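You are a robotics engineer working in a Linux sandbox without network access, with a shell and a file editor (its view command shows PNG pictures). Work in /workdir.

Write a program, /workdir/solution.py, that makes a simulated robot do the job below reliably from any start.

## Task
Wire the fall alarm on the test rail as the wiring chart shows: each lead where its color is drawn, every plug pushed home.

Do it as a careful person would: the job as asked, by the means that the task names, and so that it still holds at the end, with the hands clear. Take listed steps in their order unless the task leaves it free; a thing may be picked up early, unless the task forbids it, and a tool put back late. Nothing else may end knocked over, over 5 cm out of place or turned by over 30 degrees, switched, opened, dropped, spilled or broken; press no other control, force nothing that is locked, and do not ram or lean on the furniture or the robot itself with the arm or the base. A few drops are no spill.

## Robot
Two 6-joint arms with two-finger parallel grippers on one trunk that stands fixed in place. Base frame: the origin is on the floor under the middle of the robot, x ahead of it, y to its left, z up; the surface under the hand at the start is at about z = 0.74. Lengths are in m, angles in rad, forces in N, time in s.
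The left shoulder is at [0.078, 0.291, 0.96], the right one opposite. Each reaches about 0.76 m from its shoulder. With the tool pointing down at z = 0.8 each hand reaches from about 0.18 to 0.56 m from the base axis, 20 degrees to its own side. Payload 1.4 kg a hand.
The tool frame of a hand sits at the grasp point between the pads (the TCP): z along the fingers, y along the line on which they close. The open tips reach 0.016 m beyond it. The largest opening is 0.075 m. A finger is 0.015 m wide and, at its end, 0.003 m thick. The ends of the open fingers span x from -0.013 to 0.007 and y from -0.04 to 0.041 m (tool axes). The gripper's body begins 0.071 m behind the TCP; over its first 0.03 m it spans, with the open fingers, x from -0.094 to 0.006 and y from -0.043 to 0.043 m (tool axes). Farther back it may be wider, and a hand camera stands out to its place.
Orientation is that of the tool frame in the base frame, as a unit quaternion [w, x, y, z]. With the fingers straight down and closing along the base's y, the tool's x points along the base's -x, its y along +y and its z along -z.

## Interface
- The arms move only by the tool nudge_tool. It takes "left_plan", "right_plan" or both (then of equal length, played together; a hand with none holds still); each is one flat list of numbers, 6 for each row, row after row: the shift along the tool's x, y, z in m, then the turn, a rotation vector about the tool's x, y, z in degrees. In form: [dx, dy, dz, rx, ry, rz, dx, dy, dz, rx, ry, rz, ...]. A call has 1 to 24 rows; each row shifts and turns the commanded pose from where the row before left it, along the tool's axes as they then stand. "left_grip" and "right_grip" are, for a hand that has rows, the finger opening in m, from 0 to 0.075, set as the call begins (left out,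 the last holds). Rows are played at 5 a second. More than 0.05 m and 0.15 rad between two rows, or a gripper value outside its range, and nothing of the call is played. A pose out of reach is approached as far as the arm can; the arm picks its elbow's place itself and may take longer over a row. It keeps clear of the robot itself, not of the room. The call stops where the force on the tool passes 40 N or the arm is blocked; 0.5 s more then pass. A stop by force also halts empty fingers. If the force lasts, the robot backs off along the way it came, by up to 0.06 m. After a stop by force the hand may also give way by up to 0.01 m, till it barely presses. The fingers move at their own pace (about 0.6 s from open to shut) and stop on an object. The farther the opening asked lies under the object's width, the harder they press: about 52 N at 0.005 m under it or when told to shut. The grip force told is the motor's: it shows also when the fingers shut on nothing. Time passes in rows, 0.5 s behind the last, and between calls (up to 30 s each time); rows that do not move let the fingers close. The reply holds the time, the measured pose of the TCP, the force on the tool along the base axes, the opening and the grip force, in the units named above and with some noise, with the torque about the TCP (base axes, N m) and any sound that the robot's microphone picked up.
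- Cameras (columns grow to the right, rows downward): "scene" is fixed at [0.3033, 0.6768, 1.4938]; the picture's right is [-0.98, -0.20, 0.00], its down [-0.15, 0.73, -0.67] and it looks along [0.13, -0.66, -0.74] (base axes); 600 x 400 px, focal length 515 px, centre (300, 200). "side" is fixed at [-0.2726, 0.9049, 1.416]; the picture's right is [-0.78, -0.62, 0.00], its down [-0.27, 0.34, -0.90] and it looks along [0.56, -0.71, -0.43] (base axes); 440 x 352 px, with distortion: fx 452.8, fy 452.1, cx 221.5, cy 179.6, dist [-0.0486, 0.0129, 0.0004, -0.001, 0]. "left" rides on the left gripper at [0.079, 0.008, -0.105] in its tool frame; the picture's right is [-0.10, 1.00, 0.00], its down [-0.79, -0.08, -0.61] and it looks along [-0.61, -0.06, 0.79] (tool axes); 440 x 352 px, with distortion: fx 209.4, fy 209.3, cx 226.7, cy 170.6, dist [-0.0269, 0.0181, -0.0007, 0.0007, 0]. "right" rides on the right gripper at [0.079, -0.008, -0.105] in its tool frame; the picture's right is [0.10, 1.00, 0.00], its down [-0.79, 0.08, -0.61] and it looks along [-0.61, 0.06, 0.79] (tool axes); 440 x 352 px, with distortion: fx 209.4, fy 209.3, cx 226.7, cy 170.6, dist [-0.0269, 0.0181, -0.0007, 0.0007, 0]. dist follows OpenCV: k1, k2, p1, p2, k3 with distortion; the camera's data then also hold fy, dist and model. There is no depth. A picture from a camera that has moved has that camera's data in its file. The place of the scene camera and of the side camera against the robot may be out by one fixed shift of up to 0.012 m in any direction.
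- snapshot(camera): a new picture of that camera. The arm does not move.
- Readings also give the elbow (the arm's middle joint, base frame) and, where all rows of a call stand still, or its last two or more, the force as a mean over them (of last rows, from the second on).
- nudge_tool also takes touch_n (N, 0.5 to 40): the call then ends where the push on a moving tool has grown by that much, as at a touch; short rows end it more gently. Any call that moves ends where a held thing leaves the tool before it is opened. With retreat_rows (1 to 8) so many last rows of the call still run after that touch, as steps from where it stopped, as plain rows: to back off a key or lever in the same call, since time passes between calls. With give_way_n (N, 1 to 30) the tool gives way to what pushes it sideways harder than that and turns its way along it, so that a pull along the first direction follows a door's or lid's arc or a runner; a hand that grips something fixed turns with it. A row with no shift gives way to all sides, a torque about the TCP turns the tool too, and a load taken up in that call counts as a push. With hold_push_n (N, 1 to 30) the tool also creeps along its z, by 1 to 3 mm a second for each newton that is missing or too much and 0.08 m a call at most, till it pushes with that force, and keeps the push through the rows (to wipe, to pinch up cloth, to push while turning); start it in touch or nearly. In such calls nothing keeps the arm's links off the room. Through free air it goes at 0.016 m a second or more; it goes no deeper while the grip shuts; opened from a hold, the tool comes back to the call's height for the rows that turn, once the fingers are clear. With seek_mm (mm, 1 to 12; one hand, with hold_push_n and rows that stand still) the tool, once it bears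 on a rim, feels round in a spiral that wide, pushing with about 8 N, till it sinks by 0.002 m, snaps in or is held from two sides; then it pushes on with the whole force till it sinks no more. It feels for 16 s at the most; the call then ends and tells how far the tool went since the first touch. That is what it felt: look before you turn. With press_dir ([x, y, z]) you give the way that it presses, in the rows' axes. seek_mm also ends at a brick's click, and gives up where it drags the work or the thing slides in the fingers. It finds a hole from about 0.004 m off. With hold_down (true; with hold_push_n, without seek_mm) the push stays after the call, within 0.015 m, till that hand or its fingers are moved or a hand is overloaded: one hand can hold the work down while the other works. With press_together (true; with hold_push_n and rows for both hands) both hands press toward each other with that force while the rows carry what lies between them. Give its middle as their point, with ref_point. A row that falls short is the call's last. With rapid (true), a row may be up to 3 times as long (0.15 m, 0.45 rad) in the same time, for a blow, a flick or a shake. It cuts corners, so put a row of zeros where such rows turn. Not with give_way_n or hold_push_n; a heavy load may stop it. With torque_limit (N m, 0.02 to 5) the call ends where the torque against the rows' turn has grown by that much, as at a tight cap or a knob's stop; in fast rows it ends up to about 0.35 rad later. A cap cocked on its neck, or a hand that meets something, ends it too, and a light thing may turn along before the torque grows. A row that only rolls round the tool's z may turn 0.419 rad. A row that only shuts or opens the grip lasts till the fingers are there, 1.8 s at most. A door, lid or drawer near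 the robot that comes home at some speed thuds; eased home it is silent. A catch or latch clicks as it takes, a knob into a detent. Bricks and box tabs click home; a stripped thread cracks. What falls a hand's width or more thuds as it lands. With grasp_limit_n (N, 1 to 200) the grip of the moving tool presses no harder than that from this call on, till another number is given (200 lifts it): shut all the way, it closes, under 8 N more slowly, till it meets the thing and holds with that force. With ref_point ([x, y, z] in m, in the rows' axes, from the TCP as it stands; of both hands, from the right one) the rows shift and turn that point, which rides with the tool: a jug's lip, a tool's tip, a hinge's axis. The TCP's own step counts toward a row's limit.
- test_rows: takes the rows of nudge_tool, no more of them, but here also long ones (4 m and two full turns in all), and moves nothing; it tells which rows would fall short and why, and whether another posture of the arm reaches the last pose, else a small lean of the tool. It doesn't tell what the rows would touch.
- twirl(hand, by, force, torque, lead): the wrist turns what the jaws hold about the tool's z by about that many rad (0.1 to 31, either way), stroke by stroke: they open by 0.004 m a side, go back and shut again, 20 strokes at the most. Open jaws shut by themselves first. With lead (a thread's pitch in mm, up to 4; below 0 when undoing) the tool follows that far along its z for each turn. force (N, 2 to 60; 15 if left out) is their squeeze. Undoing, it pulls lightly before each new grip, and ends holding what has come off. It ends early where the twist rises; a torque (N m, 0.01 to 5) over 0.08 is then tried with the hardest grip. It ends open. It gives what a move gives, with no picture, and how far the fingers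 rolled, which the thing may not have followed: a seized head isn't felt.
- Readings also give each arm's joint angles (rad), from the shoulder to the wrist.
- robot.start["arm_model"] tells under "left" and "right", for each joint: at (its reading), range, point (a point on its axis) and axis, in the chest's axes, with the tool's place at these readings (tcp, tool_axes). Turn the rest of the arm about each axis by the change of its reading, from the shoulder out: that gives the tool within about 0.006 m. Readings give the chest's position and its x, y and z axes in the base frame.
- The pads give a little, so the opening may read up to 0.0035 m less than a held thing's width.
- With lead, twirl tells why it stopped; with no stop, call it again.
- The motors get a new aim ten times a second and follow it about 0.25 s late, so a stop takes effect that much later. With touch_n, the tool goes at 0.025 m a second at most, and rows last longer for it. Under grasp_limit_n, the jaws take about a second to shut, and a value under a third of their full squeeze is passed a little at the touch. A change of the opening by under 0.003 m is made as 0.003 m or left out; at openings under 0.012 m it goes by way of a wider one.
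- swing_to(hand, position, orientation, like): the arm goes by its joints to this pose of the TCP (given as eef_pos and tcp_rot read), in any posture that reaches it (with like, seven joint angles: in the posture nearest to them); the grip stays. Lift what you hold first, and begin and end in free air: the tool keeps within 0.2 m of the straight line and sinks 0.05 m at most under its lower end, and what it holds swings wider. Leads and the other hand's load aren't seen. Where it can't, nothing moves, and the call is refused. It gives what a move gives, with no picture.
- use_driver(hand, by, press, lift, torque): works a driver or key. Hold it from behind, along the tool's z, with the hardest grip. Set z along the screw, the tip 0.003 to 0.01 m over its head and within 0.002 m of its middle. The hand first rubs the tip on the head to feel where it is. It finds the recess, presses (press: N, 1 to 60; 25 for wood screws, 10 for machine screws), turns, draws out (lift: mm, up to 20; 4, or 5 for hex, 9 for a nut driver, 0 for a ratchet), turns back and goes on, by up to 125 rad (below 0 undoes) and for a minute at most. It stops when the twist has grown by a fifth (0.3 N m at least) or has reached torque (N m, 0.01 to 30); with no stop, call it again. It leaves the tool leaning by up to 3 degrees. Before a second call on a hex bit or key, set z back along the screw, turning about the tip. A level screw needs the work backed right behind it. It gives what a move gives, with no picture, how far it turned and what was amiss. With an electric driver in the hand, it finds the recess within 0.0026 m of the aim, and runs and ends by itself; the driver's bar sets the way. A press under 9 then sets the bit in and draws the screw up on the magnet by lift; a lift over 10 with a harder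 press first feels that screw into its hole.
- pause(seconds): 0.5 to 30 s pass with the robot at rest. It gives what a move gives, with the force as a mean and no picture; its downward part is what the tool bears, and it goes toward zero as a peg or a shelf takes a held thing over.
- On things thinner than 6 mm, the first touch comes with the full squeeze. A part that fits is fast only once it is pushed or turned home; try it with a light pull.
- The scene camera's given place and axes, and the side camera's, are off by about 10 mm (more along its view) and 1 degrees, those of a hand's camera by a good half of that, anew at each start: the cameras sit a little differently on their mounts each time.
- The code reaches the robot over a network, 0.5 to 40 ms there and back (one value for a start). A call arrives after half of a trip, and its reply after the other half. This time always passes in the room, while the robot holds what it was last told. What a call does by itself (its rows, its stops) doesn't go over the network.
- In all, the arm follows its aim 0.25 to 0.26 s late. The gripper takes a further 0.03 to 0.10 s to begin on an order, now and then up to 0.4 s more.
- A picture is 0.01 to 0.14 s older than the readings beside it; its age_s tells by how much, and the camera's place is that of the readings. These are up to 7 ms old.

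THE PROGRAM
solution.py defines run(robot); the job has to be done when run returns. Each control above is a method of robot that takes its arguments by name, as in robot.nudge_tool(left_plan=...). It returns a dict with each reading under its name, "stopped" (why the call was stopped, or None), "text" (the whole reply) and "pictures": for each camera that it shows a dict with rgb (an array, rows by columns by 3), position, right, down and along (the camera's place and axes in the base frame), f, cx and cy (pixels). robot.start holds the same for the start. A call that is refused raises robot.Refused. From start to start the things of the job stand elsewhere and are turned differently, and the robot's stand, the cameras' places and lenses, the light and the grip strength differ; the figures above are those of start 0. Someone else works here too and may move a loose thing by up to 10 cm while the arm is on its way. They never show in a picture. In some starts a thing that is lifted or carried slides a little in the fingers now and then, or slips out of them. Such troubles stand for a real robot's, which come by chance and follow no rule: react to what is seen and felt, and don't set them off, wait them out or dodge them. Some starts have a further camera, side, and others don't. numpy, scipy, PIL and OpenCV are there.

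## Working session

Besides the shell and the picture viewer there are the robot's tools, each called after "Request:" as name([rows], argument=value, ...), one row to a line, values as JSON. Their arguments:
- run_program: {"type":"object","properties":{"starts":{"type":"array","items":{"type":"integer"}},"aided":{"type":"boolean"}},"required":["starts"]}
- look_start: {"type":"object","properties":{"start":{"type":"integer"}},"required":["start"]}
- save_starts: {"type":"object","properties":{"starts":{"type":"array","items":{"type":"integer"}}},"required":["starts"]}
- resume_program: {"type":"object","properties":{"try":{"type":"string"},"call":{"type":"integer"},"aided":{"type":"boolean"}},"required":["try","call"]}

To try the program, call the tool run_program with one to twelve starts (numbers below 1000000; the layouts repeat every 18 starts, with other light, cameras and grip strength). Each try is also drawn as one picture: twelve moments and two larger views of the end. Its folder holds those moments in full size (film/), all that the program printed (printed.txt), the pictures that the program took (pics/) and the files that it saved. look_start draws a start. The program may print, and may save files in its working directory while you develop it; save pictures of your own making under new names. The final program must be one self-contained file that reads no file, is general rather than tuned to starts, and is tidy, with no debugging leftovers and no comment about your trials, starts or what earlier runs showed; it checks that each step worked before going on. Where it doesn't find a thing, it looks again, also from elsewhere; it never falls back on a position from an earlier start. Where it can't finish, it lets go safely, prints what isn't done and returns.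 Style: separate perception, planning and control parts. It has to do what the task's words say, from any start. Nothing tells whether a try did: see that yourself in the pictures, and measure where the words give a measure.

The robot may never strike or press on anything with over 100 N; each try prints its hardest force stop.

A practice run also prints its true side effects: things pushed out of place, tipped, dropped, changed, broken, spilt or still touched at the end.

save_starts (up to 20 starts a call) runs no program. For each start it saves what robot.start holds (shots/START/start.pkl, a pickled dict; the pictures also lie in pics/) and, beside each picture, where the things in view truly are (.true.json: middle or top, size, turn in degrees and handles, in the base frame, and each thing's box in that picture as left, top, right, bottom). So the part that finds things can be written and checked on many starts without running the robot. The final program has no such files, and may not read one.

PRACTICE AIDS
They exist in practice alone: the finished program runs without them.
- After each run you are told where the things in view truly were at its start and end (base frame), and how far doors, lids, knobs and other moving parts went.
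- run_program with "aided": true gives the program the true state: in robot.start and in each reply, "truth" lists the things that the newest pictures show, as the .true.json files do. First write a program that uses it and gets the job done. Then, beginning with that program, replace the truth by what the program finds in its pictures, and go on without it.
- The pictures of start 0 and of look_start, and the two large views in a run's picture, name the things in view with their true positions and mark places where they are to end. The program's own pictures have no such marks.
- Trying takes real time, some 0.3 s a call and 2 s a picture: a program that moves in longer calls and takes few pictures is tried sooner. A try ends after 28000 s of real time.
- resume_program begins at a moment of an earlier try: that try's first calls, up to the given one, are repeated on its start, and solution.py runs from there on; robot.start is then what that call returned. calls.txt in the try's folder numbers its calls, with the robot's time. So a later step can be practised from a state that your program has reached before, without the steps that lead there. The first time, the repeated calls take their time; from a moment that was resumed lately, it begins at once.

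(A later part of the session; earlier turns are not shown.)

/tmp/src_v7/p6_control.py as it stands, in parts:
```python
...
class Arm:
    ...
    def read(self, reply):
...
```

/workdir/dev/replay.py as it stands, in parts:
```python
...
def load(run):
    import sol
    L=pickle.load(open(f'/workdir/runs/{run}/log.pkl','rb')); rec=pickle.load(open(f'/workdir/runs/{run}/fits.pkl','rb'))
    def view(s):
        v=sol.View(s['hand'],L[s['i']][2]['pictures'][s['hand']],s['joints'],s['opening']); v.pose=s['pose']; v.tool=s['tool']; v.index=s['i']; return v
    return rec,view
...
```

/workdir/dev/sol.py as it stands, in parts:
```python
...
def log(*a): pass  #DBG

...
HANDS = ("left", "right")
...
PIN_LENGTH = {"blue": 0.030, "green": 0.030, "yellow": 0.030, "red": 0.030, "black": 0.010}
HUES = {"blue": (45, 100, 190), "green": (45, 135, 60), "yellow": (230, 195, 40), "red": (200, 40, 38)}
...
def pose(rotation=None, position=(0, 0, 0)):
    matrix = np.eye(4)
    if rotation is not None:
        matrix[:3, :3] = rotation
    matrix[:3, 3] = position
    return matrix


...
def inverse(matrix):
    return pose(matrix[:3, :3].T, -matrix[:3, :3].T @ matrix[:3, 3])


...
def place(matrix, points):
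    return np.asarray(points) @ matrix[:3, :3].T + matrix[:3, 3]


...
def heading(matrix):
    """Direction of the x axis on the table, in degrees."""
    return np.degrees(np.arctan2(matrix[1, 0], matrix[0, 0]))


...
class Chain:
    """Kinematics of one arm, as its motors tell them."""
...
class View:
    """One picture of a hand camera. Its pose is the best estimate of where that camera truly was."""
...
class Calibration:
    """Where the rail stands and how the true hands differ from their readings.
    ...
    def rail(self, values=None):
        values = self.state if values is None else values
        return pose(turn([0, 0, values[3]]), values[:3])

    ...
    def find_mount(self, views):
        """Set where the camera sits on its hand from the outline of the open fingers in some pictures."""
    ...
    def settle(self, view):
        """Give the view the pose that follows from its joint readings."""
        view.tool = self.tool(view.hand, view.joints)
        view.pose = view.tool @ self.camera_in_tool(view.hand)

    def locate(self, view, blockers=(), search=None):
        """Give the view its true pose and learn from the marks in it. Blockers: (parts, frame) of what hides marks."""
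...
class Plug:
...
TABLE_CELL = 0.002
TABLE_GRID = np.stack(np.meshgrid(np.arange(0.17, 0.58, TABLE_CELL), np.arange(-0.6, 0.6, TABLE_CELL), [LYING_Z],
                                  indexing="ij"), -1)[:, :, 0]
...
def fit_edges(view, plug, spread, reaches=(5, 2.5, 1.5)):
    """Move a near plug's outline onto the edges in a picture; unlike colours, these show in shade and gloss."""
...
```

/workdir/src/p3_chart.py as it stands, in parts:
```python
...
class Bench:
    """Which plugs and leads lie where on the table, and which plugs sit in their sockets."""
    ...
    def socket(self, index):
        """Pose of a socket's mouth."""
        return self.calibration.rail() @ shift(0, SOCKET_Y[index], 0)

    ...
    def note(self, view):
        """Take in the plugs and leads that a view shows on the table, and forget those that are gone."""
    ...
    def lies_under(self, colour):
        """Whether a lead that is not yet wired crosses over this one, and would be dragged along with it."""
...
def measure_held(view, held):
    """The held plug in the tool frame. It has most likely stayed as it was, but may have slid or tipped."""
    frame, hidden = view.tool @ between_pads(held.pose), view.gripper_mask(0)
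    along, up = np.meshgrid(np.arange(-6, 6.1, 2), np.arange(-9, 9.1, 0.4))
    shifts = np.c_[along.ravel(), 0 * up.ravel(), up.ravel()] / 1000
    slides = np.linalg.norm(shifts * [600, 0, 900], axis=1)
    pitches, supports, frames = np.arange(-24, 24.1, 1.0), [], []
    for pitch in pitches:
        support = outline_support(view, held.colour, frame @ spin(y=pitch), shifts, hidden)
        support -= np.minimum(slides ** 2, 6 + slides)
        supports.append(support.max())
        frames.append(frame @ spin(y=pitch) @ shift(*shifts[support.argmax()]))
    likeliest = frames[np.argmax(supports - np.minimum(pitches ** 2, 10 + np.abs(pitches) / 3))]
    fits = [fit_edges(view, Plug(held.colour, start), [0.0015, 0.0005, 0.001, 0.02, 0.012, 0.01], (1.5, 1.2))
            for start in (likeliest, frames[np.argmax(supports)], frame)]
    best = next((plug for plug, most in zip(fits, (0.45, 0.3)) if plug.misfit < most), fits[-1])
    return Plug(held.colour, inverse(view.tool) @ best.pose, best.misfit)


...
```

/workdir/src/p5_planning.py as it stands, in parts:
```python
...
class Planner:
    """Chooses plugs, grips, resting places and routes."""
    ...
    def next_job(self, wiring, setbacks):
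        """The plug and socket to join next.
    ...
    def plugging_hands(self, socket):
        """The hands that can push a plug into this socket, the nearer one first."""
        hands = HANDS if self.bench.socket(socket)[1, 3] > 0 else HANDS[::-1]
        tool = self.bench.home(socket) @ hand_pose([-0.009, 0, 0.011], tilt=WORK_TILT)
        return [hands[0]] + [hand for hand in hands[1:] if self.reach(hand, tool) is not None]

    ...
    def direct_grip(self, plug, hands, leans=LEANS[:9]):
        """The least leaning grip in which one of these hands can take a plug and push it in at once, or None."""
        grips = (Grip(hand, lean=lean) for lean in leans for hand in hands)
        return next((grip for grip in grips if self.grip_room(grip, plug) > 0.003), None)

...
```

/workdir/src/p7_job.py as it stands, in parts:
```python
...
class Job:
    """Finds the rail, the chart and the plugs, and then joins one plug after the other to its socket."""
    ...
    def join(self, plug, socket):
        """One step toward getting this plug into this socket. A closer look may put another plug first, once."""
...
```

View /workdir/v/m.png

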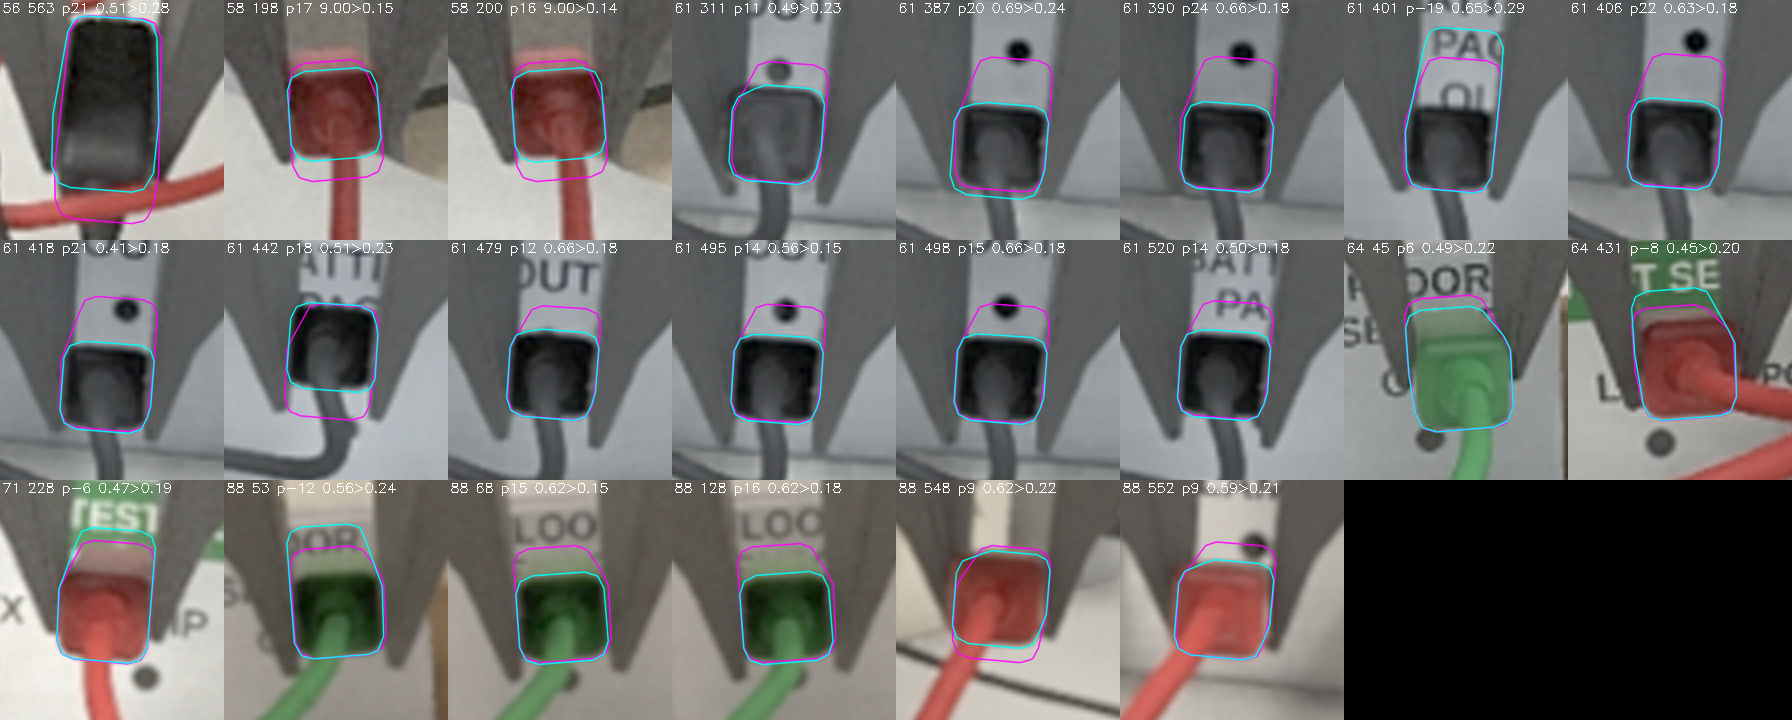

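```bash
cd /workdir && python3 - <<'E'
def edit(p,*pairs):
    s=open(p).read()
    for a,b in pairs:
        assert s.count(a)==1,(p,a,s.count(a)); s=s.replace(a,b)
    open(p,'w').write(s)
edit('src/p3_chart.py',
('''    fits = [fit_edges(view, Plug(held.colour, start), [0.0015, 0.0005, 0.001, 0.02, 0.012, 0.01], (1.5, 1.2))
            for start in (likeliest, frames[np.argmax(supports)], frame)]
''','''    nose_down = frames[np.argmax(np.where(pitches >= 0, supports, -np.inf))]
    fits = [fit_edges(view, Plug(held.colour, start), [0.0015, 0.0005, 0.001, 0.02, 0.012, 0.01], (1.5, 1.2))
            for start in (likeliest, nose_down, frame)]
'''))
E
dev/build.sh dev; cat > /tmp/surveys.py <<'E'
"""pickle the bench after the survey of each run (replayed with the run's own code up to the chart) -> /tmp/benches.pkl"""
import sys,pickle,types,os,numpy as np
sys.path.insert(0,'/workdir/dev'); import sol
out=pickle.load(open('/tmp/benches.pkl','rb')) if os.path.exists('/tmp/benches.pkl') else {}
for run_ in sys.argv[1:]:
    L=pickle.load(open(f'/workdir/runs/{run_}/log.pkl','rb'))
    start=L[0][2]; cal=sol.Calibration(start,{h:sol.Chain(start,h) for h in sol.HANDS}); B=sol.Bench(cal); views=[]
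    for hand in sol.HANDS:
        pics=[r for n,k,r in L[1:60] if n=='snapshot' and hand in r['pictures']][:5]
        vs=[sol.View(hand,r['pictures'][hand],sol.Chain.of(r,hand) if hasattr(sol.Chain,'of') else np.delete(np.array(r[hand+'_joint angles']),2),r[hand+'_grip_width']) for r in pics]
        cal.find_mount(vs); n=0
        for v in sorted(vs,key=lambda v:-v.read_pose[0,2]):
            n+=cal.locate(v,search=(sol.Job.WIDE_SEARCH,sol.Job.NARROW_SEARCH,sol.Job.NARROW_SEARCH,None)[min(n,3)])
        views+=vs
    for v in views: cal.settle(v); B.note(v)
    out[int(run_.split('start')[1])%18]=(cal.state,cal.mount,{k:start[k] for k in start if k!='pictures'},{h:start['pictures'][h] for h in sol.HANDS},[(p.colour,p.pose,p.misfit,p.range) for p in B.lying],B.leads)
    print(run_,len(B.lying),flush=True)
pickle.dump(out,open('/tmp/benches.pkl','wb'))
E
sed -n 1,135p src/p6_control.py; ls runs | tr '\n' ' '
```

```text
# ======================================================================================
# Control
# ======================================================================================

class Arm:
    """Moves one arm along joint paths and makes up for the friction of its soft joints."""

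    SLACK = np.radians([0.15, 0.85, 0.6, 0.85, 0.6, 0.55])     # how far each joint trails its command
    FINE = np.radians([0.03, 0.04, 0.05, 0.08, 0.1, 0.15])    # smaller errors of a joint are left alone
    JERK = np.radians([0.05, 0.12, 0.12, 0.17, 0.2, 0.25])    # how far a sticking joint may miss a small step
    STIFFNESS = np.array([80, 80, 80, 10, 10, 10])            # N m / rad
    LASTING_FORCE = 21                                        # a harder push is soon stopped as blocked
    MAX_ROWS = 24

    def __init__(self, robot, hand, calibration):
        self.robot, self.hand, self.calibration = robot, hand, calibration
        self.chain = calibration.chains[hand]
        self.side = np.zeros(6)         # the way each joint was last driven
        self.snapped = False            # whether a catch has been heard to take
        self.read(robot.start)
        self.commanded = self.joints    # where the last move left the command

    def read(self, reply):
        joints = np.array(reply[f"{self.hand}_joint angles"])[Chain.JOINTS]
        tool, slope = self.chain.slopes(joints)
        slope, rounding = slope[:3], np.array(reply[f"{self.hand}_eef_pos"]) - tool[:3, 3]
        self.joints = joints + slope.T @ np.linalg.solve(slope @ slope.T + 0.04 * np.eye(3), rounding)
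        self.width = reply[f"{self.hand}_grip_width"]
        self.force = np.array(reply.get(f"{self.hand}_mean force", reply[f"{self.hand}_wrist_force"]))
        self.reply = reply  #DBG

    def tool(self):
        return self.calibration.tool(self.hand, self.joints)

    def joints_for(self, tool):
        return self.calibration.joints_for(self.hand, tool, self.joints)[0]

    def command(self):
        """The joints' present command in free air, as the readings tell it."""
        return self.joints + self.SLACK * self.side

    def rows(self, start, end, pace):
        """The rows that lead the command from one set of joint angles to another."""
        for count in itertools.count(1):
            poses = [self.chain.forward(start + (end - start) * i / count) for i in range(count + 1)]
            rows = np.array([difference(a, b) for a, b in zip(poses, poses[1:])])
            if np.linalg.norm(rows[:, :3], axis=1).max() < pace and np.linalg.norm(rows[:, 3:], axis=1).max() < 0.14:
                return list(rows)

    def play(self, commands, pace=0.04, still=4, opening=None):
        """Lead the command through these joint angles, the first being where it stands. False if stopped."""
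        rows = [row for pair in zip(commands, commands[1:]) for row in self.rows(*pair, pace)] + [np.zeros(6)] * still
        grip = {} if opening is None else {f"{self.hand}_grip": float(opening)}
        for first in range(0, len(rows), self.MAX_ROWS):
            plan = np.array(rows[first:first + self.MAX_ROWS]) * np.repeat([1, 180 / np.pi], 3)
            try:
                reply = self.robot.nudge_tool(**{f"{self.hand}_plan": plan.ravel().tolist()}, **grip)
            except self.robot.Refused as refusal:
                raise Failure(f"a move was refused: {refusal}") from refusal
            self.read(reply)
            self.snapped |= any(sound in str(reply.get("heard")) for sound in ("snap", "click"))
            if reply.get("heard"): log("   heard", reply["heard"])  #DBG
            if reply["stopped"]:
                log("   STOP", self.hand, reply["stopped"][:70], self.force)  #DBG
                self.side, self.commanded = np.zeros(6), self.joints
                return False
        self.commanded = commands[-1]
        return True

    def follow(self, path, **options):
        """Bring the joints along a path of joint angles. False if stopped."""
        commands, aim = [self.command()], self.joints
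        for joints in path:
            moves = np.abs(joints - aim) > self.FINE
            self.side = np.where(moves, np.sign(joints - aim), self.side)
            aim = np.where(moves, joints, aim)
            commands.append(aim + self.SLACK * self.side)
        return self.play(commands, **options)

    def line(self, goal, start=None):
        """Joint path of a straight move of the true tool."""
        start = self.tool() if start is None else start
        span = difference(start, goal)
        count = int(np.ceil(max(np.linalg.norm(span[:3]) / 0.025, np.linalg.norm(span[3:]) / 0.1, 1e-9)))
        path = [self.joints]
        for i in range(count):
            path.append(self.calibration.joints_for(self.hand, start @ step(span * (i + 1) / count), path[-1])[0])
        return path[1:]

    def small_step(self, goal, point, tolerances):
        """Joint angles that best bring a frame on the tool to its goal, sparing joints that would jerk."""
        frame = self.tool() @ point
        _, points, axes = self.chain.walk(self.joints)
        slope = np.hstack([np.cross(axes, frame[:3, 3] - points) @ frame[:3, :3], axes @ frame[:3, :3]])
        slope = slope.T / tolerances[:, None]
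        error = difference(frame, goal) / tolerances
        best = error @ error, np.zeros(6)
        for used in map(np.array, itertools.product((False, True), repeat=6)):
            change = np.linalg.pinv(slope * used) @ error
            jerk = self.JERK * used * np.where(change * self.side > 0, 1, 2)
            cost = ((slope @ change - error) ** 2).sum() + ((slope * jerk) ** 2).sum()
            best = min(best, (cost, change), key=lambda entry: entry[0])
        return self.joints + best[1]

    def stroke(self, start, point, direction, feed, force, down):
        """Feed the tool from a pose along a direction, while a point of it presses ahead and down (N).

        The soft wrist takes up the whole force first, and the stiff joints then sweep from behind to
        ahead. The other way round, the push would pass beside the pin and wedge it. False if stopped.
        """
        def ahead(way):
            return self.joints_for(shift(*way * direction) @ start)

        tool, points, axes = self.chain.walk(self.calibration.true_joints(self.hand, self.joints))
        levers = place(tool, point) - points
        brace = np.cross(axes, levers) @ (direction * force - levers[3] / levers[3, 2] * down) / self.STIFFNESS
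        change = ahead(0.01) - ahead(0)
        self.side = np.where(np.abs(change) > self.FINE, np.sign(change), 0)
        slack, brief = self.SLACK * self.side, force > self.LASTING_FORCE
        behind = [ahead(-0.003) - slack + brace] * (1 if brief else 2)
        sweep = [ahead(way) + slack + brace for way in np.linspace(-0.003, feed + 0.003, 2 if brief else 9)]
        return self.play([self.commanded, *behind, *sweep, ahead(feed / 2)], still=2)

    def relax(self):
        """Stop pressing on what the tool touches."""
        self.play([self.commanded, self.joints], still=0)
        self.side = np.zeros(6)

    def grip(self, opening):
        return self.play([self.commanded], still=3, opening=opening)

    def picture(self):
        return View(self.hand, self.robot.snapshot(camera=self.hand)["pictures"][self.hand], self.joints, self.width)
002_start0 003_start0 003_start14 003_start3 004_start0 005_start0 006_start0 007_start0 008_start0 008_start1 008_start2 008_start3 008_start4 008_start5 008_start6 008_start7 008_start8 009_start0 010_start0 010_start1 010_start2 011_start0 012_start0 013_start0 014_start2 015_start2 016_start3 017_start22 017_start23 017_start24 017_start25 017_start26 017_start27 018_start27 019_start28 019_start29 019_start30 019_start31 019_start32 019_start33 019_start34 019_start35 020_start27 021_start28 021_start33 021_start34 022_start51 022_start52 023_start63 023_start69 023_start70 024_start56 024_start57 024_start58 024_start61 024_start64 024_start65 024_start66 024_start67 024_start68 024_start71 024_start87 024_start88 
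```

```bash
cd /workdir && python3 - <<'E'
s=open('/tmp/surveys.py').read()
s=s.replace("sol.Chain.of(r,hand) if hasattr(sol.Chain,'of') else np.delete(np.array(r[hand+'_joint angles']),2),r[hand+'_grip_width']) for r in pics]","np.array(r[hand+'_joint angles'])[sol.Chain.JOINTS],r[hand+'_grip_width']) for r in pics]")
s=s.replace("pics=[r for n,k,r in L[1:60] if n=='snapshot' and hand in r['pictures']][:5]","pics=[dict(L[i-1][2],pictures=L[i][2]['pictures']) for i in range(2,min(60,len(L))) if L[i][0]=='snapshot' and hand in L[i][2]['pictures']][:5]")
open('/tmp/surveys.py','w').write(s)
E
time python3 /tmp/surveys.py 010_start0 010_start1 024_start56 024_start57 024_start58 017_start23 017_start24 024_start61 017_start26 023_start63 024_start64 024_start65 024_start66 024_start67 024_start68 024_start87 024_start88 024_start71
cat > /tmp/first2.py <<'E'
import sys,pickle,numpy as np,cv2
sys.path.insert(0,'/workdir/dev'); import sol; from sol import *
W=('blue','green','blue','green','yellow','yellow','red','black','red','black')
D=pickle.load(open('/tmp/benches.pkl','rb')); ims=[]
for k in sorted(D):
    state,mount,start,pics,lying,leads=D[k]; start=dict(start,pictures=pics)
    cal=Calibration(start,{h:Chain(start,h) for h in HANDS}); cal.state=state; cal.mount=mount
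    B=Bench(cal); B.lying=[Plug(*p) for p in lying]; B.leads={c:l.copy() for c,l in leads.items()}; P=Planner(cal,B); out=[]
    im=np.full(TABLE_GRID.shape[:2]+(3,),235,np.uint8)
    for c,l in leads.items(): im[l>.5]=HUES.get(c,(0,0,0))
    cell=lambda p:tuple(np.round((p[:2]-TABLE_GRID[0,0,:2])/TABLE_CELL).astype(int)[::-1].tolist())
    for s in range(10): cv2.circle(im,cell(B.socket(s)[:3,3]),3,HUES.get(W[s],(0,0,0)),-1)
    under=[c for c in PIN_LENGTH if B.lies_under(c)]
    while B.lying and len(B.seated)<10:
        p,s=P.next_job(W,lambda p:[]); q=place(inverse(cal.rail()),p.pose[:3,3])*1e3
        out.append('%s%d(%.0f,%.0f)%s'%(p.colour,s,q[0],heading(p.pose),'' if P.direct_grip(p.pose,P.plugging_hands(s)) else '*'))
        cv2.circle(im,cell(p.pose[:3,3]),12,(255,0,255),1)
        B.lying=[o for o in B.lying if o.colour!=p.colour]; B.leads[p.colour]*=0
        for j in range(10):
            if W[j]==p.colour: B.seated[j]=p.colour
    print(k,under,' '.join(out),flush=True)
    im=np.ascontiguousarray(im[::-1,::-1]); cv2.putText(im,'L%d '%k+' '.join(o.split('(')[0] for o in out),(2,198),0,.5,(0,0,0),1); im[:1]=0; im[:,:1]=0; ims.append(im)
cv2.imwrite('/workdir/v/m.png',np.vstack([np.hstack(ims[i:i+3]) for i in range(0,18,3)])[...,::-1])
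E
python3 /tmp/first2.py
```

```text
010_start0 10
010_start1 10
024_start56 10
024_start57 10
024_start58 10
017_start23 10
017_start24 10
024_start61 10
017_start26 10
023_start63 10
024_start64 10
024_start65 10
024_start66 10
024_start67 11
024_start68 10
024_start87 10
024_start88 10
024_start71 10
0 ['black'] green1(-40,-86) black7(-22,87) red8(-38,-111)* yellow5(-186,80) blue2(-194,-51)
1 [] black9(-42,93) green1(-79,-93) blue2(-127,-87) red6(-26,-92)* yellow5(-146,53)
2 ['green', 'black'] black9(-95,96) green1(-15,-114)* red6(-96,-102) blue2(-175,-102) yellow5(-230,96)
3 [] green1(-80,-97) black9(-95,94) blue2(-188,-87) red6(-49,-92)* yellow5(-150,69)
4 ['yellow', 'red', 'black'] green1(-45,-69) blue2(-67,-102) black9(-39,55) red6(-78,-96) yellow5(-127,101)
5 [] black9(-47,98) green1(-93,-97) red6(-25,-86) blue2(-114,-94) yellow5(-172,75)
6 [] green1(-37,-78) blue2(-141,-120) black9(-14,110)* red6(-39,-89)* yellow5(-142,60)
7 [] green1(-49,-96) blue2(-154,-68) black9(-36,104)* red6(-86,-78) yellow5(-145,93)
8 ['blue'] black9(-33,66) green3(-80,-91) blue2(-144,-117) red6(-27,-89)* yellow5(-143,96)
9 [] black9(-48,84) green1(-38,-80) red6(-58,-61) yellow5(-184,92) blue2(-190,-65)
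10 [] green1(-33,-89) black9(-73,106) red8(-40,-121)* blue2(-158,-96) yellow5(-241,94)
11 [] green1(-75,-105) blue2(-112,-100) black9(-144,95) red6(-43,-98)* yellow5(-134,102)
12 [] black9(-29,118)* red6(-43,-91) yellow5(-71,81) green1(-31,-112)* blue2(-234,-76)
13 ['green', 'black'] black9(-84,100) red6(-29,-83) yellow5(-155,102) green1(-35,-113)* blue2(-138,-126)*
14 [] black9(-31,82) green1(-29,-91) red6(-30,-83) yellow5(-138,84) blue2(-160,-96)
15 ['blue', 'green', 'black'] green3(-33,-81) blue2(-171,-126) black7(-145,99) red8(-58,-122)* yellow5(-169,100)
16 ['black'] green1(-25,-101)* blue0(-164,-112) black9(-152,93) red6(-55,-110)* yellow5(-166,115)
17 ['blue'] black9(-92,71) red8(-25,-89)* yellow5(-126,97) green3(-80,-97) blue2(-144,-123)
real	3m15.154s
user	3m13.422s
sys	0m2.909s
```

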